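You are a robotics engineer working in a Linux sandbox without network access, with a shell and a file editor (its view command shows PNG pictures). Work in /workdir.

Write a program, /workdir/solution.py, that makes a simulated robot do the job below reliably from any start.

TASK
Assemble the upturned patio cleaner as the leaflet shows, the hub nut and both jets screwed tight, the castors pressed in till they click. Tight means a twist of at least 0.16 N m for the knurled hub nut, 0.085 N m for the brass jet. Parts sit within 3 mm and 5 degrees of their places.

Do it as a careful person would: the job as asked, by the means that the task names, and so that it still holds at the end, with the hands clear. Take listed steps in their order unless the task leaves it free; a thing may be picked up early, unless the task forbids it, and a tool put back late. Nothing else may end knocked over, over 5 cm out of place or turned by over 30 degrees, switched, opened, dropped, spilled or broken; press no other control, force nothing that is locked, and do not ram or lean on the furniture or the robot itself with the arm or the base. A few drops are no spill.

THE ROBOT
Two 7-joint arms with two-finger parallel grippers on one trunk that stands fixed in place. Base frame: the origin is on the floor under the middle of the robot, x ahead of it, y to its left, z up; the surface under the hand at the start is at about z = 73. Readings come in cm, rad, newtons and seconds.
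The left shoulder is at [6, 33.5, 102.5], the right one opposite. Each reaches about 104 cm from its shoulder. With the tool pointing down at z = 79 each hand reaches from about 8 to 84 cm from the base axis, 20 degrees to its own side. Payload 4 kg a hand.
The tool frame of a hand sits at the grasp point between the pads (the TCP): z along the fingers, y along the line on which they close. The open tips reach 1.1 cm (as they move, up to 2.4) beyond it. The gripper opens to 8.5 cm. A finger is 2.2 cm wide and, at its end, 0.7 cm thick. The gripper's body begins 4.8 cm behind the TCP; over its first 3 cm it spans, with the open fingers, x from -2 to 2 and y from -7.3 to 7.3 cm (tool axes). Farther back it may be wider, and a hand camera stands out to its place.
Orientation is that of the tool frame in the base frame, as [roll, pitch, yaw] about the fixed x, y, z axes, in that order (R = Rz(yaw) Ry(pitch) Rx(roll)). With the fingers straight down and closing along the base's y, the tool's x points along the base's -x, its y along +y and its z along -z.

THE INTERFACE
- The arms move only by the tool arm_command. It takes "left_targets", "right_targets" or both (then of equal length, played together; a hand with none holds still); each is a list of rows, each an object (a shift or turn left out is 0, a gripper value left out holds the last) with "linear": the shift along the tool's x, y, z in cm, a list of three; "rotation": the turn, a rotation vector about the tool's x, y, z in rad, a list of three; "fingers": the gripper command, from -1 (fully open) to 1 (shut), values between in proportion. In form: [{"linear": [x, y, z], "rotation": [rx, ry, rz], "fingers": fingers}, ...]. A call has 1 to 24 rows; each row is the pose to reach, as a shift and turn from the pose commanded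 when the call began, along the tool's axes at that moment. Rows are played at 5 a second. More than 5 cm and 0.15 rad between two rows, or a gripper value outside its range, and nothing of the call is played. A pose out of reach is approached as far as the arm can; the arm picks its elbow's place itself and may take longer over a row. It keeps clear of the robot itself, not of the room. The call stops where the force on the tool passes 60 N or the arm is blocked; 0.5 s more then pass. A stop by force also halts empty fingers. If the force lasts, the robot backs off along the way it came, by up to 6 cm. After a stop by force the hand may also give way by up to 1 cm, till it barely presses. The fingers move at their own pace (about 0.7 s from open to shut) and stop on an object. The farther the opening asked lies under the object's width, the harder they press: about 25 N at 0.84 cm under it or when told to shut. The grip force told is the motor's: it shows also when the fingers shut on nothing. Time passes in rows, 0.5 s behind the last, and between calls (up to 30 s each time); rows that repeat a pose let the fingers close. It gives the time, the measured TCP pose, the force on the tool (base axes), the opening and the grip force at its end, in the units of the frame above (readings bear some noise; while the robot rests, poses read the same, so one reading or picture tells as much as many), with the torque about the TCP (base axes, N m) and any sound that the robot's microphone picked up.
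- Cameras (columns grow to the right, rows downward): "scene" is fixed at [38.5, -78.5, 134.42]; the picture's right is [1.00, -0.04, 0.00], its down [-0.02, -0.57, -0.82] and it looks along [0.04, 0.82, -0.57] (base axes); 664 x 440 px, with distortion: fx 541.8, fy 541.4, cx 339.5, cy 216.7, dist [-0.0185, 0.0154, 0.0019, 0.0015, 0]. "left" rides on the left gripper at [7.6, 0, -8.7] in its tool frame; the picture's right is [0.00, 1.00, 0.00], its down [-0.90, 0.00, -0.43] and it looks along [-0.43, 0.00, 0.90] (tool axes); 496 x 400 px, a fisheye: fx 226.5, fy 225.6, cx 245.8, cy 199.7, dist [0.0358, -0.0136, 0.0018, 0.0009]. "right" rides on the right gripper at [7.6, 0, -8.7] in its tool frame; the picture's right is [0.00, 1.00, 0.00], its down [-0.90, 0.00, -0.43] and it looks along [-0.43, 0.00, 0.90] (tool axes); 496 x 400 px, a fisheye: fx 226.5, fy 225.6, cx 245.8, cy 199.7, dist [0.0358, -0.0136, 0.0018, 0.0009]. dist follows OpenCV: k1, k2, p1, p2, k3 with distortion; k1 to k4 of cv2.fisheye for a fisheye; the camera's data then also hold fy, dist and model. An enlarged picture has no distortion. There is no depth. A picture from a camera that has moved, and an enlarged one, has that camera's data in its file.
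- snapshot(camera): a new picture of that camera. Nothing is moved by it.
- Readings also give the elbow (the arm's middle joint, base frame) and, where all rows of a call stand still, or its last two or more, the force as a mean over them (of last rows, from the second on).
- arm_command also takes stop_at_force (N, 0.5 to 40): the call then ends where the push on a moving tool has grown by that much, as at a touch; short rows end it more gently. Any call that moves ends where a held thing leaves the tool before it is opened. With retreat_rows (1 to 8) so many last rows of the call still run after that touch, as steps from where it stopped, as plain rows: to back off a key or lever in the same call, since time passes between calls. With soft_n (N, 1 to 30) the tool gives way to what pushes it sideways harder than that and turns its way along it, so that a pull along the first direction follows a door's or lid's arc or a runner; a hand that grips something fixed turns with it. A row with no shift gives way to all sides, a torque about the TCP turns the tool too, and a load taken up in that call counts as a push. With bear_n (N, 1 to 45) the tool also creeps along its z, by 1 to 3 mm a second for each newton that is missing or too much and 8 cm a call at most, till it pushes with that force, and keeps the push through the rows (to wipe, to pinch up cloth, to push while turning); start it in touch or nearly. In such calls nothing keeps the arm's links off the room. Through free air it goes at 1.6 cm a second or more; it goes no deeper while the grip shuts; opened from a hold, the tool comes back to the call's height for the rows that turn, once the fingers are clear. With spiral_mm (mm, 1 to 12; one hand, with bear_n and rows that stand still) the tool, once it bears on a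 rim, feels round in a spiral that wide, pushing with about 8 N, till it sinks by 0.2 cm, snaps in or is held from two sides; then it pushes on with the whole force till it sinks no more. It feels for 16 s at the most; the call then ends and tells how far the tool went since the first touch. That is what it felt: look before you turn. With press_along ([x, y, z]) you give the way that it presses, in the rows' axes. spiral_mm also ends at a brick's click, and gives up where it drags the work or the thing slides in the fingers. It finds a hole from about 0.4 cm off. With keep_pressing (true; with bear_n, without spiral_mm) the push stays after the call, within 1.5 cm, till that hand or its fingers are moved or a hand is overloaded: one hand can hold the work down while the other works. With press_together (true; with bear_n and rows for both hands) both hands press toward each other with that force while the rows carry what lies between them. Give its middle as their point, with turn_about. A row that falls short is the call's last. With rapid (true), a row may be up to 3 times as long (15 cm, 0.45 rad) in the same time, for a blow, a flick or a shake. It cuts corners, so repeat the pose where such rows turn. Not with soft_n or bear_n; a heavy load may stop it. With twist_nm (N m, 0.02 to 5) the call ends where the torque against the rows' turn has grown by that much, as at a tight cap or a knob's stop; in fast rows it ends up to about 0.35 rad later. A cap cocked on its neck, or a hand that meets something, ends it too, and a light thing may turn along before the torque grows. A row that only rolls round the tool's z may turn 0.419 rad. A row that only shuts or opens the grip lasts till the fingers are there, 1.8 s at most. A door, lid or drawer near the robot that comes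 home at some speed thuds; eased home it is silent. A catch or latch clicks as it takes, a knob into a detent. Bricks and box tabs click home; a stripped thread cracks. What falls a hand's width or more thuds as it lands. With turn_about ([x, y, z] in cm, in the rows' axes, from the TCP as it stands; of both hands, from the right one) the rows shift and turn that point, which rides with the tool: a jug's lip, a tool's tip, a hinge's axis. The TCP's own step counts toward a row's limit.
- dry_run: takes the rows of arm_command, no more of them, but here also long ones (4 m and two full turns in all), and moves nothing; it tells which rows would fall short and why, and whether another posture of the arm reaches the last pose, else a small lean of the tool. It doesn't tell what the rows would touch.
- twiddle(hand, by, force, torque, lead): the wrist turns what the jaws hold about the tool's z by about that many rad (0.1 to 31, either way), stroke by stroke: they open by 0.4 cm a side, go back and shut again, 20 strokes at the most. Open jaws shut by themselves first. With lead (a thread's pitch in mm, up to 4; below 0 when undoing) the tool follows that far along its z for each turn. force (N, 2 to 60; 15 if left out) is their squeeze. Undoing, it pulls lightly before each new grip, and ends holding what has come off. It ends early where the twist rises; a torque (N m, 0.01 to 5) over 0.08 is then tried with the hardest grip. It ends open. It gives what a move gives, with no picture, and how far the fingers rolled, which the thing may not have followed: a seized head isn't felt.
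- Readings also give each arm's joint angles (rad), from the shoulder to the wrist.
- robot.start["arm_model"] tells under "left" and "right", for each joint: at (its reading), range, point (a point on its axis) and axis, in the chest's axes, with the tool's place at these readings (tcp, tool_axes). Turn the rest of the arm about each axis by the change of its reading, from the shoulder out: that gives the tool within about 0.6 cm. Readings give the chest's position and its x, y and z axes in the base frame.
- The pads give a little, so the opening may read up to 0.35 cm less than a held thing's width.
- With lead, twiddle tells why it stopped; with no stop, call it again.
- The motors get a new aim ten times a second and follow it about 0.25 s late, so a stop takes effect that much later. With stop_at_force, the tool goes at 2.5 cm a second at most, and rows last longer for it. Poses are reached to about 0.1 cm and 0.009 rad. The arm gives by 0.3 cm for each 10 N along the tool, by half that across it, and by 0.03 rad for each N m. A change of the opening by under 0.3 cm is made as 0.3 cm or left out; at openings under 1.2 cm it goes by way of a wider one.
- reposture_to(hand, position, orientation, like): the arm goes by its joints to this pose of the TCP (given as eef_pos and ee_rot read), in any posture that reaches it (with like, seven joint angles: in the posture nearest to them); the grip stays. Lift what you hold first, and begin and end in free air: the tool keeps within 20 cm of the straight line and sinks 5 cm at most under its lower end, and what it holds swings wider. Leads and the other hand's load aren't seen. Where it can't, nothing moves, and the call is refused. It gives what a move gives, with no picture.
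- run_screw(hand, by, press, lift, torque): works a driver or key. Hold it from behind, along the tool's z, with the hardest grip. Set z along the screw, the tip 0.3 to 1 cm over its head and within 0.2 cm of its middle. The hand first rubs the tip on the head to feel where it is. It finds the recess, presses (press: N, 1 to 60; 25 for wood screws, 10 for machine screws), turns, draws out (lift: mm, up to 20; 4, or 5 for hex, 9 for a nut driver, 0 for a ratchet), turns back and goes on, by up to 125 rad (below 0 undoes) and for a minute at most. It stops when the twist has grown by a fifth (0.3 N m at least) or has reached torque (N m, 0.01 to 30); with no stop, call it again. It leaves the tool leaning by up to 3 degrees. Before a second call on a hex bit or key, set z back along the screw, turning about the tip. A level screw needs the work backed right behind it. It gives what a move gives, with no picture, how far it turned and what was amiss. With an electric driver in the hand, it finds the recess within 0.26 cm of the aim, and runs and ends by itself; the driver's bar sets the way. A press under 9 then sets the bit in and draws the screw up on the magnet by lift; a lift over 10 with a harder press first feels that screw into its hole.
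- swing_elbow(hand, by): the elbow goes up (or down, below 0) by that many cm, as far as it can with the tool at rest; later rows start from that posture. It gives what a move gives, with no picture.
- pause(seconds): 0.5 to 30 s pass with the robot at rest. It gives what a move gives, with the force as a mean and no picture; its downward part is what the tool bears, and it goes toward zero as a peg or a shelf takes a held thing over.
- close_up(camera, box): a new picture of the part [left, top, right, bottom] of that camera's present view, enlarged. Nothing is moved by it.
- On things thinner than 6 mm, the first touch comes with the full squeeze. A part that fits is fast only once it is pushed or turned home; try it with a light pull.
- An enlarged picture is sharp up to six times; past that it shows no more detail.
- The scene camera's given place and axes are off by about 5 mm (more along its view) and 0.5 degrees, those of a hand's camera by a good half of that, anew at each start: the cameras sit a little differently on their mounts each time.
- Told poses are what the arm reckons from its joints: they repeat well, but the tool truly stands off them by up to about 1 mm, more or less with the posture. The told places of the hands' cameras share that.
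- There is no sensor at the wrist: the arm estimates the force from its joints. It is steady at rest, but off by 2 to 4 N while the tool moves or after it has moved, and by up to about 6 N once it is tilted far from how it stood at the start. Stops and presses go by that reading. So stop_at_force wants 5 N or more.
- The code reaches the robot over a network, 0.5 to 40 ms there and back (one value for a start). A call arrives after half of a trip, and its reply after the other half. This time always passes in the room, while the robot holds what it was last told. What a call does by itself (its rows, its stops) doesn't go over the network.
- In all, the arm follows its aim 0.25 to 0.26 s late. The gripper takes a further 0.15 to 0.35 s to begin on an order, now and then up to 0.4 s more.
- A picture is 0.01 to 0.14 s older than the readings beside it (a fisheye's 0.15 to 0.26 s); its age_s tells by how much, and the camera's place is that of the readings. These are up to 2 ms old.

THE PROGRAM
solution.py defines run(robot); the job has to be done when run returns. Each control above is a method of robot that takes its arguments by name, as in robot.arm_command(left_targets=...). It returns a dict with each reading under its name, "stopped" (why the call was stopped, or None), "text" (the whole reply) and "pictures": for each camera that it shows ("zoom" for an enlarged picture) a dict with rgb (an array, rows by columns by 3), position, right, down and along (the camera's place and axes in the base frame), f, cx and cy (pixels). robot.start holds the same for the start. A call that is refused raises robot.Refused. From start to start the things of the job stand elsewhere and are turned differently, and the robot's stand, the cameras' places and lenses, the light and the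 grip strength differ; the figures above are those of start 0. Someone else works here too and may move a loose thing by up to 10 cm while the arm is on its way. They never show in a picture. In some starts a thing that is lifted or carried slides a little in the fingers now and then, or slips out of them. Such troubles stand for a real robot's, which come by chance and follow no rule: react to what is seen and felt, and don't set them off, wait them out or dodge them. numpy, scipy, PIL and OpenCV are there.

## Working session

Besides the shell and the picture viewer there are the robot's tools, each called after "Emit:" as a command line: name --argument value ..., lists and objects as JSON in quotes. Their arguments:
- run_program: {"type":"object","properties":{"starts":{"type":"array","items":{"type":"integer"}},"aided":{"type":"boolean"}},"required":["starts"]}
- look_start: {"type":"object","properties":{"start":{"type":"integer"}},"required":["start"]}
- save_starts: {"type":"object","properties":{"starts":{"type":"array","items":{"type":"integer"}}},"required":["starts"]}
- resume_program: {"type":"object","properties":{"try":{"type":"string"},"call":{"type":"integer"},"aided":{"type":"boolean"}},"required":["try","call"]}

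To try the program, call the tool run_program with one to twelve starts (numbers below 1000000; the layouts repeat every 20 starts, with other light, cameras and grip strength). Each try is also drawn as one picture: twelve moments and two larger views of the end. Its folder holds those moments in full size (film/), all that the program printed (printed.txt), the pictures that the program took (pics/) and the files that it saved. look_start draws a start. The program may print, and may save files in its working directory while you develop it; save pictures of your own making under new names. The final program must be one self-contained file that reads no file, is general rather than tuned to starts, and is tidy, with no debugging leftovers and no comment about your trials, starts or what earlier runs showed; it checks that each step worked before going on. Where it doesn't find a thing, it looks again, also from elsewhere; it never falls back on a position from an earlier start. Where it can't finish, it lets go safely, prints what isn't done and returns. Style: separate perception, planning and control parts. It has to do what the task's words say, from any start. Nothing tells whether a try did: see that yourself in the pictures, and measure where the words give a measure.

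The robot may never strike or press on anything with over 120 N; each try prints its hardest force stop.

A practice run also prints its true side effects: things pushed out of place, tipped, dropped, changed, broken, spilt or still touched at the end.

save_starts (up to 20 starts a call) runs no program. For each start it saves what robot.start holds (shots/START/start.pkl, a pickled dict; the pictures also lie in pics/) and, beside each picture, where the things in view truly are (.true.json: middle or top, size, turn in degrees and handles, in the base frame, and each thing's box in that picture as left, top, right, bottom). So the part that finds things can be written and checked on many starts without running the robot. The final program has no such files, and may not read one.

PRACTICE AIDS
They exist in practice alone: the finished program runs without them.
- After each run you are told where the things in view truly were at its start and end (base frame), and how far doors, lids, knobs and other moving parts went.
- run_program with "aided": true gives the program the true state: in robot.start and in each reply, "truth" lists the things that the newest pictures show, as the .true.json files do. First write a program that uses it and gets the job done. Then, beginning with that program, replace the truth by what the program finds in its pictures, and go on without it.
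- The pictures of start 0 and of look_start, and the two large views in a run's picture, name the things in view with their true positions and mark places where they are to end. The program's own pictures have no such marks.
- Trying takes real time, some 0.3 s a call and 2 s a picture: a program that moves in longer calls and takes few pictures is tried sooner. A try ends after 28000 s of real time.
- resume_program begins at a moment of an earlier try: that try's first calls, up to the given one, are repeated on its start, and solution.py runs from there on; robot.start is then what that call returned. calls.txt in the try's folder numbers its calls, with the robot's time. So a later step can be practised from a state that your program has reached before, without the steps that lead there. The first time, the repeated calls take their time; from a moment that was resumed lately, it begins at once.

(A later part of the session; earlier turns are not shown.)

```bash
cd /workdir; cat src/i_task*
```

```text
# ======================================================================================
# The job
# ======================================================================================

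SURVEY_HEIGHT = 98.0
STATIONS = {"left": [(35, 31), (59, 31), (59, 11), (35, 11)], "right": [(35, -28), (59, -28), (59, -9), (35, -9)]}
SURVEY_SHIFTS = [(0, 0), (-3, 4), (-1, -4)]
SETBACKS_ALLOWED = 6


class Job:
    def __init__(self, robot):
        self.link = Link(robot)
        self.arms = [Arm(self.link, side) for side in STATIONS]
        self.bench = Bench()
        self.done = set()
        self.seen = set()
        self.searched = set()
        self.lost = set()
        self.touch_ups = {}
        self.clicks_before = {}
        self.surveys = 0
        self.stale = True
        self.snug = False
        self.errand = None

    # Getting about

    def park(self, arm):
        if not arm.parked:
            self.cross(arm, pointing_down((32, arm.sign * 50, 104), math.pi))
            arm.parked = True

    def cross(self, arm, target):
        route = Planner(self.bench).route(arm, target)
        if route is None:
            raise Setback(f"the {arm.side} arm can't reach its pose", changed=False)
        arm.cross(*route, target)

    def travel(self, arm, target):
        """Go to a pose over the table, with the other arm out of the way."""
        for other in self.arms:
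            if other is not arm:
                other.lift()
                self.park(other)
        self.errand = arm, target
        if math.hypot(*difference(arm.pose, target)[:2]) < 1.5 and angle_between(arm.pose, target) < 0.2:
            arm.reach(target)
            return
        arm.lift()
        spare = arm.shortfall(target)
        self.cross(arm, raised(target, spare))
        if spare > 0.3:
            arm.reach(target)

    # Looking

    def survey(self):
        """Look over the whole table, each time from other places."""
        offset = SURVEY_SHIFTS[self.surveys % len(SURVEY_SHIFTS)]
        self.surveys += 1
        wide, close = [], []
        for arm in sorted(self.arms, key=lambda arm: arm.parked):
            for station in STATIONS[arm.side]:
                below = np.r_[np.add(station, offset), TABLE]
                self.travel(arm, pointing_down((below[0] - EYE[0], below[1], SURVEY_HEIGHT), math.pi))
                if not arm.load:
                    arm.set_gap(OPEN)
                    if arm.mount_match < 0.88:
                        arm.calibrate()
                wide.append(arm.look(below, 18.5))
                close += [arm.look(below + corner, 9.0) for corner in grid((-6.5, 6.5), (-5.5, 5.5), [0.0])]
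                for view in wide[-1:] + close[-4:] if arm.load else ():
                    view.paint(view.clear, apply(arm.pose, arm.load.bulk), 0, 0.4)
        missing = [seat.kind for step in STEPS for seat in step if seat not in self.bench.fitted]
        for arm in self.arms:
            if arm.load:
                missing.remove(arm.load.kind)
        self.searched.clear()
        if not self.bench.update(wide, close, {kind: missing.count(kind) for kind in missing}):
            raise Setback("the deck isn't to be seen")
        self.stale = False

    def look_at_part(self, arm, part, afresh, reach=1.5):
        """Bring a loose part's pose up to date from where the hand is; afresh, all its poses are weighed anew."""
        kind = part.kind
        view = arm.look(part.middle, kind.radius + reach + 0.3)
        screens = [thing.screen for thing in self.bench.things if thing is not part and thing.away(part.middle) < 20]
        shown = in_sight(kind.shape.cloud[::20], part.pose, view, screens).mean()
        if shown < 0.2:
            if afresh:
                raise Setback(f"the {kind.name} is hidden from the hand's camera", changed=False)
            return
        seen = settle(kind, part.pose, [view], screens, (0.2, 0.12, 0.07, 0.04, 0.025, 0.02))
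        if shown < 0.5 and seen.score > 0.25:
            part.pose = seen.pose
            return
        if shown < 0.7 and seen.score < 0.45 and not afresh:
            return
        if afresh or seen.score < 0.6:
            tile = np.r_[part.middle[:2], self.bench.ground(part.middle)]
            poses = [*kind.rests, *kind.perches, *kind.falls]
            seen = likeliest(seen, *search(kind, poses, [view], [tile], reach, screens))
        tumbled = settle(kind, seen.pose, [view], screens, tumbled=True)
        if max(seen.score, tumbled.score) < 0.6:
            tumbled = likeliest(tumbled, find_tumbled(part, view, screens))
        if tumbled.score > max(0.55, seen.score + 0.05):
            seen = self.bench.surfaced(tumbled, view)
        if seen.score < 0.45 or self.bench.is_seated(seen) and not self.bench.is_seated(part):
            self.bench.mirages += [part] if part.score < 0.7 else []
            raise Setback(f"the {kind.name} isn't where it was seen")
        part.pose, part.score = seen.pose, seen.score

    def look_in_hand(self, arm):
        held = arm.held
        seen = find_held(held.kind, held.pose, arm.pose, arm.look(held.middle, min(held.kind.radius + 1.0, 6.0)))
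        if seen.score < 0.35:
            raise Setback(f"the {held.kind.name} can't be made out in the fingers", changed=False)
        arm.load.grasp.tool = inverse(seen.pose) @ arm.pose

    def look_at_seat(self, arm, seat, covered=False):
        """Bring the deck's pose up to date, as this arm sees it at a seat, covered or not; gives the close picture."""
        bench = self.bench
        screens = [arm.held.screen] if arm.load else []
        believed = bench.deck.pose, bench.bar_play
        wide = arm.look((bench.deck.pose + bench.home(seat))[:3, 3] / 2, 14.0)
        if not bench.follow_deck(wide, screens, doubtful=[seat] if seat.kind is JET else []):
            raise Setback("the deck isn't where it was seen")
        view = arm.look(bench.home(seat)[:3, 3] + UP, 3.8)
        screens.append((Shape(BOWL), bench.deck.pose))
        if seat in bench.fitted:
            screens.append(bench.part_on(seat).screen)
        place = bench.place(seat)[:3, 3]
        for reach in (0.3, 1.0):
            pose, score = find_near(bench.assembly(seat), bench.deck.pose, place, view, screens, reach)
            if score > (0.35 if seat.kind is JET else 0.4):
                bench.deck.pose = shift(*apply(pose, place) - bench.home(seat)[:3, 3]) @ bench.deck.pose
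                bench.vote_on_key(pose, view, screens)
                return view
            if covered and seat.kind is CASTOR:
                break
        if not covered:
            raise Setback(f"the {seat.kind.name}'s seat can't be made out")
        if arm.load:
            bench.deck.pose, bench.bar_play = believed
        return view

    def has_swung(self, arm, seat):
        """Look whether the bar has swung this seat away from under the held part."""
        bench = self.bench
        believed, home = (bench.deck.pose, bench.bar_play), bench.home(seat)
        bench.follow_deck(arm.look((bench.deck.pose + home)[:3, 3] / 2, 14.0), [arm.held.screen])
        angle = angle_between(bench.home(seat), home)
        bench.deck.pose, bench.bar_play = believed
        return angle > 0.045

    def inspect(self, arm, seat):
        """Look how the part stands on its seat, and note that; gives its height over its place."""
        bench = self.bench
        view = self.look_at_seat(arm, seat, covered=True)
        screens = [(Shape(BOWL, *bench.assembly(seat).solids), bench.deck.pose)]
        seen = find_seated(seat, bench.home(seat), heading(bench.fitted.pop(seat)[:3, 0]), view, screens)
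        if seen.score < 0.4:
            raise Missing(f"the {seat.kind.name} isn't on its seat")
        stance = inverse(bench.home(seat)) @ seen.pose
        highest = seat.slack + (0.6 if seat.twist else 0.35)
        if math.hypot(*stance[:2, 3]) > 0.35 or stance[2, 3] > highest or lean(stance) > 0.15:
            bench.loose.append(seen)
            raise Setback(f"the {seat.kind.name} doesn't sit right", changed=False)
        yaw = 0.0 if seat.kind is BAR else heading(stance[:3, 0])
        bench.fitted[seat] = shift(z=np.clip(stance[2, 3], 0, seat.slack)) @ turn(z=yaw)
        self.seen.add(seat)
        return stance[2, 3]

    def visit(self, seat):
        """Go and inspect a seat."""
        over = self.bench.home(seat)[:3, 3] + (seat.kind.radius if seat.kind is CASTOR else 0.0) * UP + 6.0 * UP
        arm, _ = self.come_over(seat, [pointing_down(over, index * math.pi / 6) for index in range(12)], 4.0)
        arm.set_gap(4.0)
        self.inspect(arm, seat)

    def look_for_strays(self, seats):
        """Look whether a part stands on a seat unnoticed, if one is missing or was lost; tells whether so."""
        bench, kind = self.bench, seats[0].kind
        for seat in seats:
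            if seat not in self.searched and (kind in self.lost or len(bench.loose_of(kind)) < len(seats)):
                self.searched.add(seat)
                self.seen.discard(seat)
                self.clicks_before.setdefault(seat, self.link.clicks)
                bench.fitted[seat] = np.eye(4)
                bench.loose = [part for part in bench.loose if not bench.is_seated(part)]
                with contextlib.suppress(Missing):
                    self.visit(seat)
                    for part in sorted(bench.loose_of(kind), key=lambda part: -part.score)[len(seats) - 1:]:
                        bench.loose.remove(part)
                    return True
        self.lost.discard(kind)
        return False

    # Handling

    def choose(self, seats):
        """A loose part for one of these seats, and the goals of its next move.

        Where no grasp has room to spare, snug grasps and slides toward the open are tried in turn.
        """
        def transfers(snug):
            planners = [(Planner(self.bench, part, seats, snug), part) for part in parts]
            found = [(planner.transfer(self.arms, part, goals), goals) for planner, part in planners]
            for planner, part in planners:
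                if not any(move and move.cost < 4.5 for move, _ in found):
                    found.append(planner.detour(self.arms, part, goals))
            return [option for option in found if option[0]]

        def slides():
            moves = (Planner(self.bench, part, seats).free(self.arms, part) for part in parts)
            return [(move, []) for move in moves if move]

        parts = self.bench.loose_of(seats[0].kind)
        if not parts:
            raise Setback(f"no {seats[0].kind.name} is to be seen")
        goals = seat_goals(self.bench, seats)
        options = transfers(False) or (slides() if self.snug else [])
        self.snug = not options
        options = options or transfers(True) or slides()
        if not options:
            raise Setback(f"there is no way to take the {seats[0].kind.name}")
        return min(options, key=lambda option: option[0].cost)

    def close_in(self, move, goals, seats):
        """Bring the hand to just over a part, looking and planning anew on the way; gives the move."""
        arm, part = move.arm, move.part
        sliding = isinstance(move, Slide)
        stages = [HOVER] if sliding else [HOVER, CLOSE_LOOK]
        heights = list(stages)
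        for attempt in range(6):
            aimed = part.pose @ move.grasp.tool
            self.travel(arm, raised(aimed, heights[0]))
            high = heights.pop(0) == HOVER
            arm.set_gap(OPEN if high else move.grasp.width + move.grasp.spare)
            from_hub = self.bench.deck.away(part.middle)
            if high and from_hub < DECK_WALL + 3.0:
                if not self.bench.follow_deck(arm.look(self.bench.deck.middle, 14.0), []) and from_hub < DECK_WALL:
                    raise Setback("the deck isn't where it was seen")
            self.look_at_part(arm, part, afresh=high)
            if attempt < 2 or not is_near(part.pose @ move.grasp.tool, aimed, 0.3, 0.1):
                planner = Planner(self.bench, part, seats, self.snug and not sliding)
                move = planner.free([arm], part) if sliding else planner.transfer([arm], part, goals)
            if move is None:
                raise Setback(f"the {part.kind.name} lies otherwise than planned for", changed=False)
            tool = part.pose @ move.grasp.tool
            if not is_near(tool, aimed, 1.5, 0.2):
                heights = list(stages)
            if not heights:
                arm.set_gap(move.grasp.width + move.grasp.spare)
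                arm.reach(raised(tool, 2.0))
                return move
        raise Setback(f"the {part.kind.name} doesn't look the same twice")

    def slide(self, move):
        """Move a part along the ground, and look how far it went."""
        arm, part = move.arm, move.part
        tool, start, length = part.pose @ move.grasp.tool, part.middle, np.linalg.norm(move.stroke)
        self.bench.vain_slides.append((part.kind, move.manner))
        if not arm.touch_down(raised(tool, 0.05), 0.3, 6.0):
            raise Setback(f"a finger met something at the {part.kind.name}")
        if move.manner == "press":
            arm.bear(8.0, 24, way=move.stroke)
        elif move.manner == "pinch":
            arm.line(shift(*move.approach) @ arm.pose, 0.2, touch=7.0)
            arm.set_gap(0.0)
            arm.line(shift(*move.stroke) @ raised(arm.pose, 0.05), 0.3, touch=7.0)
            arm.set_gap(arm.gap + move.grasp.spare)
        else:
            arm.line(shift(*move.approach + move.stroke) @ arm.pose, 0.2, touch=7.0)
            arm.line(raised(tool, 0.1), 0.5)
        arm.lift()
        arm.set_gap(OPEN)
        part.pose, self.stale = shift(*move.stroke / 2) @ part.pose, True
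        self.look_at_part(arm, part, afresh=True, reach=1.5 + length / 2)
        self.stale = False
        if np.linalg.norm(part.middle - start) > 0.3 * length:
            self.bench.vain_slides.pop()

    def pick(self, move):
        """Take a part from just over it."""
        arm, part = move.arm, move.part
        tool = part.pose @ move.grasp.tool
        if not arm.touch_down(tool, 0.4, 7.0):
            raise Setback(f"a finger met something at the {part.kind.name}")
        centred = arm.pose @ shift(y=(inverse(arm.pose) @ tool)[1, 3])
        grasp = dataclasses.replace(move.grasp, tool=inverse(part.pose) @ centred)
        arm.set_gap(0.0)
        if not -0.45 < arm.gap - grasp.width < 0.3:
            raise Setback(f"the fingers missed the {part.kind.name}")
        self.bench.loose.remove(part)
        arm.load = Load(part.kind, grasp, part.pose)
        arm.lift()

    def let_go(self, arm):
        """Open the fingers a little, and rise clear of the part."""
        arm.set_gap(arm.gap + 1.1)
        closing = arm.pose[:3, 1]
        arm.line(shift(*4.0 * unit(UP - closing * closing[2])) @ arm.pose, 2.0)

    def lay_down(self, arm, goals):
        """Put the held part on the table, in one of these poses if it can be."""
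        kind, grasp = arm.load.kind, arm.load.grasp
        goal, cost = Planner(self.bench).placing(arm, grasp, goals)
        pose, tool = (goal.pose, grasp.swung()) if np.isfinite(cost) else (arm.load.origin, grasp.tool)
        start, *way = descent(pose, tool, grasp.hinge)
        self.travel(arm, start)
        for waypoint in way:
            arm.reach(waypoint)
        if not arm.touch_down(raised(pose @ tool, -0.05), 0.2, 6.0) and distance(arm.pose, pose @ tool) > 1.0:
            raise Setback(f"something lies where the {kind.name} was to go")
        self.bench.loose.append(fallen(kind, pose))
        self.let_go(arm)

    def aim(self, arm, seats):
        """Carry the held part to just over a seat, looking at both on the way; gives the goal."""
        def best_goal():
            goal, cost = Planner(self.bench, seats=seats).placing(arm, arm.load.grasp, seat_goals(self.bench, seats))
            if not np.isfinite(cost):
                raise Setback(f"the {arm.load.kind.name} can't be fitted as it is held", changed=False)
            return goal

        goal, near = best_goal(), False
        for _ in range(6):
            seats = [goal.seat]
            aimed = goal.pose @ arm.load.grasp.tool
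            high = max(goal.seat.entry + 3.0, TABLE + CARRY - goal.pose[2, 3])
            self.travel(arm, raised(aimed, goal.seat.entry + 2.0 if near else high))
            self.look_in_hand(arm)
            self.look_at_seat(arm, goal.seat, covered=near)
            goal = best_goal()
            tool = goal.pose @ arm.load.grasp.tool
            if near and is_near(tool, aimed, 0.4, 0.1):
                return goal
            near = is_near(tool, aimed, 1.5, 0.2)
        raise Setback(f"the {arm.load.kind.name} can't be lined up with its seat", changed=False)

    def insert(self, arm, seats):
        """Set the held part on one of the seats, as far as it goes without fastening, and let go."""
        def height():
            return arm.pose[2, 3] - home[2, 3] - seat.slack

        for attempts_left in (2, 1, 0):
            goal = self.aim(arm, seats)
            seat, home = goal.seat, goal.pose @ arm.load.grasp.tool
            self.clicks_before[seat], self.touch_ups[seat] = self.link.clicks, 0
            self.seen.discard(seat)
            self.searched.add(seat)
            arm.reach(raised(home, seat.entry + 0.35), 1.0)
            arm.line(raised(home, seat.slack - 0.15), 0.1 if seat.twist else 0.25, touch=6.0)
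            if not (attempts_left and seat.kind is JET and self.has_swung(arm, seat)):
                break
            arm.rise(2.5)
        if not seat.twist:
            for spiral in (None, 4.0, 4.0, 4.0):
                if height() > 0.3:
                    arm.bear(9.0, 3 if spiral else 14, spiral)
            if height() > 0.3:
                raise Setback(f"the {seat.kind.name} doesn't go onto its seat", changed=False)
            if seat.kind is not CASTOR:
                arm.bear(15.0, 8)
        self.bench.fitted[seat] = inverse(self.bench.home(seat)) @ arm.held.pose
        self.let_go(arm)
        return seat

    def come_over(self, seat, tools, gap, spare=0.0):
        """Bring a hand over a fitted part, above the cheapest of these tool poses; gives the arm and its index."""
        planner = Planner(self.bench, seats=[seat])
        costs = np.array([planner.costs(arm, tools, gap, spare, at_seat=True) + arm.parked for arm in self.arms])
        if not np.isfinite(costs.min()):
            raise Setback(f"no hand can get at the {seat.kind.name}", changed=False)
        side, index = np.unravel_index(costs.argmin(), costs.shape)
        self.travel(self.arms[side], raised(tools[index], 5.0))
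        return self.arms[side], index

    def screw(self, seat):
        """Screw a part down until its twist is reached."""
        bench, width = self.bench, seat.kind.grips[0].width
        height = (0.9 if seat.kind is JET else 0.4) + tip_depth(width)

        def tools():
            yaw = heading(bench.part_on(seat).pose[:3, 0])
            return [pointing_down(bench.home(seat)[:3, 3] + height * UP, yaw + side * math.pi / 3) for side in range(6)]

        for _ in range(6):
            arm, _ = self.come_over(seat, tools(), width, 1.2)
            self.inspect(arm, seat)
            tool = min(tools(), key=lambda tool: angle_between(tool, arm.pose))
            arm.set_gap(width + 1.2)
            arm.reach(raised(tool, 2.5))
            for _ in range(3):
                arm.reach(frame(tool[:3, 3], arm.pose), 0.5, touch=8.0)
                tight = arm.twiddle(7.0, seat.twist) and arm.twiddle(1.0, seat.twist)
                arm.set_gap(width + 1.2)
                if tight:
                    break
            arm.rise(5.0)
            if self.inspect(arm, seat) < 0.33 and tight:
                return
        raise Setback(f"the {seat.kind.name} doesn't screw down", changed=False)

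    def swivel(self, seat):
        """Turn a castor that stands in its socket, by its wheel's faces, till it trails as the leaflet shows."""
        bench, width = self.bench, 1.26

        def tool(yaw):
            pose = bench.part_on(seat).pose
            return pointing_down(pose[:3, 3] + (WHEEL[2, 3] + 0.7 + tip_depth(width)) * UP, heading(pose[:3, 0]) + yaw)

        def error():
            return wrap(trailing_yaw(bench.deck) - heading(bench.fitted[seat][:3, 0]))

        for _ in range(5):
            if abs(error()) < 0.06:
                return
            arm, side = self.come_over(seat, [tool(0.0), tool(math.pi)], width + 1.2)
            self.inspect(arm, seat)
            start, sweep = tool(side * math.pi), error()
            room = arm.kinematics.limits[6] - arm.joints[6]
            sweep = np.clip(sweep, 0.15 - room[1], -0.15 - room[0])
            arm.set_gap(width + 1.2)
            arm.reach(raised(start, 1.5))
            arm.reach(start, 0.5, touch=8.0)
            arm.set_gap(width - 0.3)
            for _ in range(2):
                arm.line(arm.pose @ turn(z=-sweep / 2), touch=15.0)
            bench.fitted[seat] = bench.fitted[seat] @ turn(z=sweep)
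            self.let_go(arm)
            self.inspect(arm, seat)

    def press(self, seat):
        """Press a castor's wheel with the shut fingers until it clicks."""
        def tool(yaw):
            top = apply(self.bench.part_on(seat).pose, (-0.6, 0, WHEEL[2, 3] + 1.5))
            return pointing_down(top + tip_depth(0.0) * UP, yaw)

        angles = np.arange(12) * math.pi / 6
        arm, index = self.come_over(seat, [raised(tool(yaw), 0.2) for yaw in angles], 0.0)
        arm.set_gap(4.0)
        self.inspect(arm, seat)
        for force in (30.0, 37.0, 44.0):
            arm.set_gap(0.0)
            arm.reach(raised(tool(angles[index]), 0.6), 1.0)
            arm.line(raised(tool(angles[index]), -0.3), 0.15, touch=6.0)
            arm.bear(force, 16)
            arm.reach(raised(tool(angles[index]), 5.0), touch=None)
            arm.set_gap(4.0)
            if self.inspect(arm, seat) < 0.25 and self.link.clicks > self.clicks_before[seat]:
                return
        raise Setback("the castor doesn't click", changed=False)

    def centre_bar(self, seat):
        """Shut the fingers on the bar's tube where it should be, which takes up its play on the key."""
        bench = self.bench

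        def tools():
            middle = bench.deck.pose @ seat.place
            return [pointing_down(apply(middle, (x, 0, 0.1 + tip_depth(1.0))), heading(middle[:3, 0]) + yaw)
                    for x in (-5.0, 5.0) for yaw in (0.0, math.pi)]

        for _ in range(2):
            if abs(bench.bar_play) < 0.025:
                return
            arm, index = self.come_over(seat, [raised(tool, 1.5) for tool in tools()], 3.2)
            arm.set_gap(3.2)
            self.look_at_seat(arm, seat, covered=True)
            arm.reach(raised(tools()[index], 2.5))
            arm.reach(tools()[index], 0.5, touch=8.0)
            arm.set_gap(0.9)
            self.let_go(arm)
            arm.lift()
            self.look_at_seat(arm, seat, covered=True)

    # The steps

    def touch_up(self, action, seat):
        """Do something to a fitted part that the job can do without, unless it was tried twice."""
        self.touch_ups[seat] = self.touch_ups.get(seat, 0) + 1
        if self.touch_ups[seat] <= 2:
            action(seat)

    def advance(self, step):
        """Do the next piece of work on one of the leaflet's steps."""
        started = [seat for seat in step if seat in self.bench.fitted and seat not in self.done]
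        if not started:
            seats = [seat for seat in step if seat not in self.done]
            if self.look_for_strays(seats):
                return
            move, goals = self.choose(seats)
            move = self.close_in(move, goals, seats)
            if isinstance(move, Slide):
                self.slide(move)
                return
            self.pick(move)
            if move.goal.seat is None:
                self.lay_down(move.arm, goals)
                return
            started = [self.insert(move.arm, seats)]
            self.inspect(move.arm, started[0])
        seat = started[0]
        if seat not in self.seen:
            self.visit(seat)
        if seat.twist:
            self.screw(seat)
            if seat.kind is JET and self.done.union([seat]).issuperset(step):
                self.touch_up(self.centre_bar, STEPS[2][0])
        elif seat.kind is CASTOR:
            self.touch_up(self.swivel, seat)
            self.press(seat)
        self.done.add(seat)
        print(f"Fitted: {seat.kind.name}")

    def raise_hands(self):
        """Let go of what a hand has no hold on, and rise clear of the table."""
        for arm in self.arms:
            if not arm.load and arm.pose[2, 3] < TABLE + HOVER and arm.gap > 0.5:
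                arm.set_gap(arm.gap + 0.6)
            arm.lift()

    def empty_hands(self):
        for arm in self.arms:
            if arm.load:
                planner, part = Planner(self.bench), Thing(arm.load.kind, arm.load.origin)
                goals = [Goal(pose, cost=2.0 * rank) for rank, poses in enumerate(resting_poses(part))
                         for places in planner.free_places(part.kind, poses, part.middle) for pose in places]
                self.lay_down(arm, goals or [Goal(part.pose)])

    def work(self):
        """Take the steps in their order, recovering from setbacks while there is hope."""
        upset = False
        for step in STEPS:
            setbacks, allowed = [], SETBACKS_ALLOWED + 2 * len(step)
            for _ in range(8 * len(step) + 2 * allowed):
                if self.done.issuperset(step) or len(setbacks) > allowed:
                    break
                try:
                    with errors_as_setbacks():
                        if upset:
                            self.raise_hands()
                        if self.stale:
                            self.survey()
                        self.empty_hands()
                        upset, self.errand = False, None
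                        self.advance(step)
                except Setback as setback:
                    print(f"Setback: {setback}")
                    if self.errand:
                        self.errand[0].mishaps.append(self.errand[1])
                    repeats = len(list(itertools.takewhile(str(setback).__eq__, reversed(setbacks))))
                    self.stale |= setback.changed or repeats % 2 == 1
                    setbacks, upset = [*setbacks, str(setback)], True
                    if isinstance(setback, Slip):
                        self.lost.add(step[0].kind)
            if not self.done.issuperset(step):
                return

    def finish(self):
        """Leave the hands empty and clear, and tell what isn't done."""
        for tidy in (self.raise_hands, self.empty_hands, self.raise_hands,
                     *(functools.partial(self.park, arm) for arm in self.arms)):
            try:
                with errors_as_setbacks():
                    tidy()
            except Setback as setback:
                print(f"Setback: {setback}")
        missing = [seat.kind.name for step in STEPS for seat in step if seat not in self.done]
        print(f"Not done: {', '.join(missing)}" if missing else "The patio cleaner is assembled.")


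def run(robot):
    job = Job(robot)
    try:
        job.work()
    finally:
        job.finish()
```

```bash
cd /workdir; cat src/h_control*; ls runs/050_start170; sed -n 730,790p runs/050_start170/calls.txt | cut -c1-170
```

```text
# ======================================================================================
# Control
# ======================================================================================

class Setback(Exception):
    """A step didn't go as planned. If the bench may have changed, it has to be looked over again."""

    def __init__(self, reason, changed=True):
        super().__init__(reason)
        self.changed = changed


class Refusal(Setback):
    """The robot refused a call, and nothing moved."""


class Slip(Setback):
    """A part left the fingers."""


class Missing(Setback):
    """A seat is empty."""


@contextlib.contextmanager
def errors_as_setbacks():
    """Treat a picture or plan that the arithmetic can't cope with like any other setback."""
    try:
        yield
    except (ArithmeticError, LookupError, ValueError, cv2.error) as error:
        raise Setback(f"no sense could be made of what was seen ({error!r})") from error


class Link:
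    """The robot's controls, its newest readings and the clicks heard."""

    def __init__(self, robot):
        self.robot = robot
        self.readings = robot.start
        self.still = False
        self.clicks = 0

    def call(self, control, **arguments):
        try:
            reply = getattr(self.robot, control)(**arguments)
        except self.robot.Refused as refusal:
            raise Refusal(f"{control} was refused: {refusal}", changed=False) from refusal
        if control != "close_up":
            self.readings, self.still = reply, control == "pause"
        self.clicks += any("heard" in line and ("snap" in line or "click" in line)
                           for line in reply["text"].splitlines())
        return reply


@dataclasses.dataclass(eq=False)
class Load:
    kind: Kind
    grasp: Grasp
    origin: np.ndarray

    @property
    def bulk(self):
        """Points on it in the tool's frame, wherever it may swing to."""
        shares = (0.0,) if self.grasp.hinge is None else span(0, 1, 0.25)
        return np.vstack([apply(inverse(self.grasp.swung(share)), self.kind.shape.cloud[::7]) for share in shares])


class Arm:
    """One arm with its gripper and camera."""

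    def __init__(self, link, side):
        start = link.readings
        self.link, self.side, self.sign = link, side, 1 if side == "left" else -1
        chest = frame(start["chest position"], Rotation.from_matrix(np.transpose(start["chest axes"])).as_matrix())
        self.kinematics = Kinematics(start["arm_model"][side], chest)
        self.lens = start["pictures"][side]
        self.camera = inverse(self.pose) @ camera_pose(self.lens)
        self.gains = white_balance(self.lens["rgb"])
        self.mount, self.mount_match = np.eye(4), 0.0
        self.load = None
        self.parked = False
        self.mishaps = []

    def reading(self, name):
        return self.link.readings[f"{self.side}_{name}"]

    @property
    def pose(self):
        return frame(self.reading("eef_pos"), Rotation.from_euler("xyz", self.reading("ee_rot")).as_matrix())

    @property
    def joints(self):
        return np.array(self.reading("joint angles"))

    @property
    def gap(self):
        return self.reading("finger_gap")

    @property
    def held(self):
        """The part in the fingers, where it is believed to be."""
        return Thing(self.load.kind, self.pose @ inverse(self.load.grasp.tool))

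    @property
    def bulk(self):
        """Points on the hand and its load, in the tool's frame."""
        return np.vstack([hand_points(round(self.gap, 1)), *([self.load.bulk] if self.load else [])])

    def shortfall(self, pose):
        """How far the tool has to rise from a pose for the hand and its load to be above the deck and all on it."""
        return max(0.0, TABLE + (CARRY if self.load else HOVER) - apply(pose, self.bulk)[:, 2].min())

    def move(self, control, **arguments):
        """Make a call that moves this arm, and notice if its load is gone."""
        reply = self.link.call(control, **arguments)
        self.parked = False
        if self.load and self.gap < self.load.grasp.width - 0.7:
            name, self.load = self.load.kind.name, None
            raise Slip(f"the {name} left the fingers")
        return reply

    def play(self, rows, **options):
        return self.move("arm_command", **{f"{self.side}_targets": rows}, **options)

    def line(self, target, step=2.5, touch=None):
        """Go straight to a pose; tells whether a touch of that many newtons, or anything else, stopped it."""
        options = {"stop_at_force": touch} if touch else {}
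        for _ in range(8):
            way = inverse(self.pose) @ target
            linear, spin = way[:3, 3], rotation_vector(way)
            count = max(1, math.ceil(max(np.linalg.norm(linear) / step, np.linalg.norm(spin) / 0.12)))
            rows = [{"linear": (linear * share).tolist(), "rotation": (spin * share).tolist()}
                    for share in np.arange(1, min(count, 23) + 1) / count]
            if self.play(rows + rows[-1:], **options)["stopped"]:
                return True
            if count <= 23:
                break
        return False

    def reach(self, target, step=2.5, touch=12.0):
        """Go straight to a pose through what should be free air."""
        for _ in range(2):
            if self.line(target, step, touch):
                raise Setback(f"the {self.side} hand was stopped: {self.link.readings['stopped']}")
            if distance(self.pose, target) < 0.25:
                break
        if distance(self.pose, target) > 0.6:
            raise Setback(f"the {self.side} hand fell short", changed=False)

    def touch_down(self, target, step, touch):
        """Feel the way to a pose; tells whether it was nearly reached. A stop has to repeat to be believed."""
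        for _ in range(2):
            if not self.line(target, step, touch):
                return True
            if distance(self.pose, target) < 0.35:
                self.line(raised(self.pose, 0.1))
                return True
        return False

    def rise(self, height):
        if height > 0.05:
            self.line(raised(self.pose, height), 2.0)

    def lift(self):
        self.rise(self.shortfall(self.pose))

    def cross(self, poses, postures, target):
        """Follow a planned route: up to its first pose, through the others by the joints, and down to the target."""
        self.rise(poses[0, 2, 3] - self.pose[2, 3])
        for pose, joints in zip(poses[1:], postures[1:]):
            self.reposture(pose, joints)
        if distance(poses[-1], target) > 0.05:
            self.reach(target)

    def reposture(self, pose, joints, splits=2):
        """Go to a pose by the joints, in shorter steps if the robot finds no way."""
        try:
            reply = self.move("reposture_to", hand=self.side, position=pose[:3, 3].tolist(), like=joints.tolist(),
                              orientation=Rotation.from_matrix(pose[:3, :3]).as_euler("xyz").tolist())
        except Refusal:
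            if not splits:
                raise
            half_way = (self.joints + joints) / 2
            self.reposture(self.kinematics.forward(half_way[None])[0][0], half_way, splits - 1)
            self.reposture(pose, joints, splits - 1)
            return
        if reply["stopped"]:
            raise Setback(f"the {self.side} arm was stopped: {reply['stopped']}")

    def set_gap(self, gap):
        if gap > self.gap + 0.3:
            self.load = None
        if abs(gap - self.gap) > 0.2:
            self.play([{"fingers": float(np.clip(1 - 2 * gap / OPEN, -1, 1))}] * 2)

    def bear(self, force, rows, spiral=None, way=(0.0, 0.0, 0.0)):
        """Push straight down with this force while going a level way, or after feeling round for a hole."""
        options = {"spiral_mm": spiral} if spiral else {}
        shares = np.clip(np.linspace(-0.25, 1.1, rows), 0, 1)
        return self.play([{"linear": (share * self.pose[:3, :3].T @ way).tolist()} for share in shares], bear_n=force,
                         press_along=(-self.pose[2, :3]).tolist(), **options)

    def twiddle(self, angle, twist):
        """Screw what is between the fingers by up to this angle; tells whether the twist was reached."""
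        self.load = None
        reply = self.move("twiddle", hand=self.side, by=angle, torque=twist, lead=math.copysign(THREAD_LEAD_MM, angle))
        return "rose to the torque" in (reply["stopped"] or "")

    def look(self, point, radius):
        """An enlarged picture of what lies within a radius of a point."""
        if not self.link.still:
            self.link.call("pause", seconds=0.5)
        local = apply(inverse(self.pose @ self.camera @ self.mount), point)
        middle = (self.lens["cx"], self.lens["cy"]) + self.lens["f"] * unit(local[:2]) * math.acos(unit(local)[2])
        size = np.array(self.lens["rgb"].shape[1::-1])
        half = np.clip(self.lens["f"] * math.atan2(radius, np.linalg.norm(local)), 30.0, size.min() / 2 - 1)
        middle = np.clip(middle, half, size - half)
        box = [int(value) for value in (*(middle - half), *(middle + half))]
        picture = self.link.call("close_up", camera=self.side, box=box)["pictures"]["zoom"]
        return View(picture, self.mount, [apply(self.pose, corners) for corners in hand_corners(self.gap)], self.gains)

    def calibrate(self):
        """Find how the camera sits on the hand from pictures of the open fingers."""
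        views = [self.look(apply(self.pose, (0, side * 4.6, 0.3)), 2.6) for side in (-1, 1)]
        for view in views:
            view.pose = view.pose @ inverse(self.mount)
            view.clear[3:-3, 3:-3] = 1
        mount, score = find_mount(views, self.pose)
        if score > self.mount_match:
            self.mount, self.mount_match = mount, score
bench1000.pkl
bench1067.pkl
bench1133.pkl
bench1199.pkl
bench1263.pkl
bench1330.pkl
bench1395.pkl
bench1461.pkl
bench1527.pkl
bench1593.pkl
bench1658.pkl
bench374.pkl
bench437.pkl
bench65.pkl
bench837.pkl
calls.txt
film
film.png
log.txt
pics
printed.txt
solution.py
state1000.pkl
state1067.pkl
state1133.pkl
state1199.pkl
state1263.pkl
state129.pkl
state1330.pkl
state1395.pkl
state1461.pkl
state1527.pkl
state1593.pkl
state163.pkl
state1658.pkl
state231.pkl
state313.pkl
state374.pkl
state378.pkl
state437.pkl
state452.pkl
state471.pkl
state560.pkl
state629.pkl
state636.pkl
state65.pkl
state653.pkl
state723.pkl
state837.pkl
state870.pkl
state938.pkl
state97.pkl
v0065_seat.jpg
v0070_part.jpg
v0074_part.jpg
v0082_held.jpg
v0084_seat.jpg
v0087_held.jpg
v0089_seat.jpg
v0097_seat.jpg
v0097_stance.jpg
v0102_part.jpg
v0106_part.jpg
v0114_held.jpg
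v0116_seat.jpg
v0119_held.jpg
v0121_seat.jpg
v0129_seat.jpg
v0129_stance.jpg
v0134_part.jpg
v0138_part.jpg
v0146_held.jpg
v0148_seat.jpg
v0151_held.jpg
v0153_seat.jpg
v0163_seat.jpg
v0163_stance.jpg
v0168_part.jpg
v0172_part.jpg
v0180_held.jpg
v0182_seat.jpg
v0185_held.jpg
v0187_seat.jpg
v0194_seat.jpg
v0194_stance.jpg
v0198_seat.jpg
v0198_stance.jpg
v0212_seat.jpg
v0212_stance.jpg
v0216_seat.jpg
v0216_stance.jpg
v0231_seat.jpg
v0231_stance.jpg
v0235_seat.jpg
v0235_stance.jpg
v0239_seat.jpg
v0239_stance.jpg
v0244_part.jpg
v0248_part.jpg
v0259_held.jpg
v0261_seat.jpg
v0264_held.jpg
v0266_seat.jpg
v0274_held.jpg
v0276_seat.jpg
v0279_held.jpg
v0281_seat.jpg
v0290_seat.jpg
v0290_stance.jpg
v0298_seat.jpg
v0298_stance.jpg
v0313_seat.jpg
v0313_stance.jpg
v0374_seat.jpg
v0378_part.jpg
v0437_seat.jpg
v0444_part.jpg
v0452_part.jpg
v0456_part.jpg
v0460_part.jpg
v0477_part.jpg
v0481_part.jpg
v0492_held.jpg
v0494_seat.jpg
v0497_held.jpg
v0499_seat.jpg
v0507_held.jpg
v0509_seat.jpg
v0512_held.jpg
v0514_seat.jpg
v0523_seat.jpg
v0523_stance.jpg
v0531_seat.jpg
v0531_stance.jpg
v0546_seat.jpg
v0546_stance.jpg
v0551_seat.jpg
v0560_seat.jpg
v0565_part.jpg
v0569_part.jpg
v0581_held.jpg
v0583_seat.jpg
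v0586_held.jpg
v0588_seat.jpg
v0595_seat.jpg
v0595_stance.jpg
v0603_seat.jpg
v0603_stance.jpg
v0614_seat.jpg
v0614_stance.jpg
v0619_seat.jpg
v0619_stance.jpg
v0629_seat.jpg
v0629_stance.jpg
v0636_part.jpg
v0639_part.jpg
v0643_part.jpg
v0658_part.jpg
v0662_part.jpg
v0675_held.jpg
v0677_seat.jpg
v0680_held.jpg
v0682_seat.jpg
v0689_seat.jpg
v0689_stance.jpg
v0697_seat.jpg
v0697_stance.jpg
v0708_seat.jpg
v0708_stance.jpg
v0713_seat.jpg
v0713_stance.jpg
v0723_seat.jpg
v0723_stance.jpg
v0728_part.jpg
v0732_part.jpg
v0837_seat.jpg
v0843_seat.jpg
v0843_stance.jpg
v0852_seat.jpg
v0852_stance.jpg
v0856_part.jpg
v0860_part.jpg
v0876_part.jpg
v0880_part.jpg
v0890_held.jpg
v0892_seat.jpg
v0895_held.jpg
v0897_seat.jpg
v0904_seat.jpg
v0904_stance.jpg
v0912_seat.jpg
v0912_stance.jpg
v0923_seat.jpg
v0923_stance.jpg
v0928_seat.jpg
v0928_stance.jpg
v0938_seat.jpg
v0938_stance.jpg
v1000_seat.jpg
v1006_seat.jpg
v1006_stance.jpg
v1067_seat.jpg
v1072_seat.jpg
v1072_stance.jpg
v1133_seat.jpg
v1139_seat.jpg
v1139_stance.jpg
v1199_seat.jpg
v1204_seat.jpg
v1204_stance.jpg
v1263_seat.jpg
v1268_deck.jpg
v1269_seat.jpg
v1269_stance.jpg
v1330_seat.jpg
v1335_seat.jpg
v1335_stance.jpg
v1395_seat.jpg
v1401_seat.jpg
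v1401_stance.jpg
v1461_seat.jpg
v1465_deck.jpg
v1466_seat.jpg
v1466_stance.jpg
v1527_seat.jpg
v1533_seat.jpg
v1533_stance.jpg
v1593_seat.jpg
v1597_deck.jpg
v1598_seat.jpg
v1598_stance.jpg
v1658_seat.jpg
v1663_deck.jpg
v1664_seat.jpg
v1664_stance.jpg
730 1349.2 s arm_command
731 1350.2 s pause
732 1350.2 s close_up
733 1351.9 s arm_command
734 1353.8 s arm_command
735 1355.3 s arm_command
736 1356.8 s arm_command
737 1359.5 s reposture_to
738 1362.1 s reposture_to
739 1364.9 s arm_command
740 1366.2 s arm_command
741 1367.1 s arm_command
742 1368.7 s reposture_to
743 1370.3 s reposture_to
744 1372.0 s reposture_to
745 1373.0 s pause
746 1373.1 s close_up
747 1373.1 s close_up
748 1373.1 s close_up
749 1373.1 s close_up
750 1373.1 s close_up
751 1374.7 s reposture_to
752 1376.3 s reposture_to
753 1377.3 s pause
754 1377.3 s close_up
755 1377.3 s close_up
756 1377.3 s close_up
757 1377.3 s close_up
758 1377.4 s close_up
759 1378.9 s reposture_to
760 1380.2 s reposture_to
761 1381.2 s pause
762 1381.2 s close_up
763 1381.2 s close_up
764 1381.2 s close_up
765 1381.2 s close_up
766 1381.2 s close_up
767 1382.9 s reposture_to
768 1384.2 s reposture_to
769 1385.2 s pause
770 1385.2 s close_up
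771 1385.3 s close_up
772 1385.3 s close_up
773 1385.3 s close_up
774 1385.3 s close_up
775 1387.4 s reposture_to
776 1389.2 s reposture_to
777 1391.0 s reposture_to
778 1392.9 s arm_command
779 1393.9 s pause
780 1393.9 s close_up
781 1393.9 s close_up
782 1393.9 s close_up
783 1393.9 s close_up
784 1394.0 s close_up
785 1396.2 s reposture_to
786 1397.3 s pause
787 1397.3 s close_up
788 1397.3 s close_up
789 1397.3 s close_up
790 1397.3 s close_up
```

```bash
cd /workdir; grep -n -A3 '^\[73[3-9]\]\|^\[74[0-1]\]' runs/050_start170/log.txt | cut -c1-330 | head -40; cat dev/hooks.py | head -80
```

```text
# ---- development hooks ----
import time as _time, pickle as _pickle, builtins as _b, os as _os
np.set_printoptions(suppress=True, precision=2, linewidth=200)
_J = {}
_log = open('log.txt', 'w')
def _say(*a):
    j = _J.get('job'); _b.print(f"[{_J.get('n',0)} {j.link.readings['clock'] if j else 0:.0f}s c{_time.process_time()-_J.setdefault('t0',_time.process_time()):.0f}]", *a, file=_log, flush=True)
def print(*a):
    _say('***', *a)
    if 'Fitted' not in a[0] and _J.get('said') != a: _b.print(f"[{_J.get('n',0)}]", *a)
    _J['said'] = a
def _wrap(owner, name, after):
    f = getattr(owner, name) if owner is not None else globals()[name]
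    def g(*a, **k):
        r = f(*a, **k); after(r, *a, **k); return r
    if owner is None: globals()[name] = g
    else: setattr(owner, name, g)
def _draw(tag, view, shape, pose, screens=()):
    im = np.ascontiguousarray(view.rgb[:, :, ::-1]).copy()
    p, _ = visible_edges(shape, pose, view, 0.1, screens)
    for u in view.project(apply(pose, p)) if len(p) else (): cv2.circle(im, (int(round(u[0])), int(round(u[1]))), 1, (0, 255, 255), -1)
    cv2.putText(im, f"{_J.get('n',0)} {tag}", (3, 14), 0, .5, (255, 0, 255), 1)
    cv2.imwrite(f"v{_J.get('n',0):04d}_{tag.split()[0]}.jpg", im, [1, 80])
def _init(r, job, robot): _J['job'] = job
_wrap(Job, '__init__', _init)
_T = {}
def _truth(r):
    j = _J.get('job')
    for t in r.get('truth') or ():
        p = t.get('centre'); n = t['name']
        if p is None or not any(w in n for w in ('deck', 'bearing', 'collar', 'spray', 'hub nut', 'castor', 'brass jet')): continue
        if j and any(a.load and np.linalg.norm(a.held.middle - p) < 2.5 for a in j.arms): continue
        L = _T.setdefault(n, []); p = np.array(p)
        if not any(np.linalg.norm(p - q) < 0.35 for q in L):
            L.append(p)
            if _J.get('n', 0) > 66: _say('   TRUE', n, p, t.get('yaw'), 'tilt', t.get('tilt'))
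def _call(r, link, control, **k):
    _J['n'] = _J.get('n', 0) + 1
    _truth(r)
    extra = [l for l in r['text'].split('\n') if not l.startswith(('left_', 'right_', 'clock', 'chest')) and 'joints allow' not in l and l.strip()]
    side = k.get('hand') or ('left' if 'left_targets' in k else 'right')
    if control == 'twiddle' or 'bear_n' in k or (control != 'close_up' and (r.get('stopped') or any('heard' in l for l in extra))):
        _say('  ', control, {a: b for a, b in k.items() if a in ('bear_n', 'spiral_mm', 'stop_at_force', 'by')}, r[side + '_eef_pos'], 'F', r[side + '_wrist_force'], 'gap', r[side + '_finger_gap'], ' | '.join(extra)[:330])
_wrap(Link, 'call', _call)
def _update(r, b, wide, close, wanted):
    _say('survey', r, 'votes', round(b.key_votes, 2), *[f"\n      {t.kind.name} {t.middle[0]:.1f},{t.middle[1]:.1f},{t.middle[2]:.1f} {math.degrees(heading(t.pose[:3,0])):.0f} lean {math.degrees(lean(t.pose)):.0f} s{t.score:.2f}" for t in b.things if t.score != 1])
    _pickle.dump(dict(things=[(t.kind.name, t.pose, t.score) for t in b.things], clutter=b.clutter.astype(np.float16), mounts={a.side: a.mount for a in _J['job'].arms}), open(f"bench{_J['n']}.pkl", 'wb'))
_wrap(Bench, 'update', _update)
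_wrap(Arm, 'calibrate', lambda r, a: _say('mount', a.side, difference(a.mount, np.eye(4))[:3], round(a.mount_match, 2)))
def _tilt(T): return f"tilt {math.degrees(math.acos(min(1, -T[2,2]))):.0f}{'u' if T[2,0]>0 else 'd'} camyaw {math.degrees(heading(T[:3,0])):.0f}"
def _choose(r, job, seats):
    m = r[0]; _say('CHOOSE', m.part.kind.name, m.part.middle, m.arm.side, f'cost {m.cost:.2f} w{m.grasp.width:.2f} grasp {m.grasp.cost:.2f} spare {m.grasp.spare}', 'pick', _tilt(m.part.pose @ m.grasp.tool), 'place', _tilt(m.goal.pose @ m.grasp.swung()), m.goal.pose[:3, 3], 'seat' if m.goal.seat else f'SLIDE {m.manner} {m.approach} {m.stroke}' if isinstance(m, Slide) else 'STOPOVER')
_wrap(Job, 'choose', _choose)
_last = {}
def _look(r, arm, *a, **k): _last['view'] = r
_wrap(Arm, 'look', _look)
_lap = Job.look_at_part
def _look_at_part(job, arm, part, afresh, **k):
    before = part.pose.copy()
    try: _lap(job, arm, part, afresh, **k)
    finally:
        _say(' part', part.kind.name, f's{part.score:.2f} lean {math.degrees(lean(part.pose)):.0f}', part.middle, difference(part.pose @ shift(*part.kind.middle), before @ shift(*part.kind.middle))); _draw('part ' + part.kind.name, _last['view'], part.kind.shape, part.pose)
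Job.look_at_part = _look_at_part
def _held(r, kind, expected, tool, view):
    d = difference(inverse(tool) @ r.pose @ shift(*kind.middle), inverse(tool) @ expected @ shift(*kind.middle))
    _say(' held', f's{r.score:.2f}', d, 'gap', [a.gap for a in _J['job'].arms if a.load]); _draw(f'held {r.score:.2f}', view, kind.shape, r.pose)
_wrap(None, 'find_held', _held)
def _near(r, shape, expected, pivot, view, screens, reach):
    _say(' seat', f's{r[1]:.2f}', difference(r[0] @ shift(*pivot), expected @ shift(*pivot)), f'deckz {r[0][2,3]:.2f}', _J.get('deck', '')); _draw(f'seat {r[1]:.2f}', view, shape, r[0], screens)
_wrap(None, 'find_near', _near)
_fd = Bench.follow_deck
def _follow(b, view, screens, **k):
    before = b.deck.pose.copy(); r = _fd(b, view, screens, **k)
    _J['deck'] = f'| deck s{b.deck.score:.2f} {difference(b.deck.pose, before)[[0,1,2,5]]} play {math.degrees(b.bar_play):.1f}'
    if b.deck.score < 0.5: _draw(f'deck {b.deck.score:.2f}', view, Shape(BOWL, *b.assembly().solids), b.deck.pose, screens); _say(_J['deck'])
    return r
Bench.follow_deck = _follow
def _seated(r, seat, home, yaw, view, screens):
```

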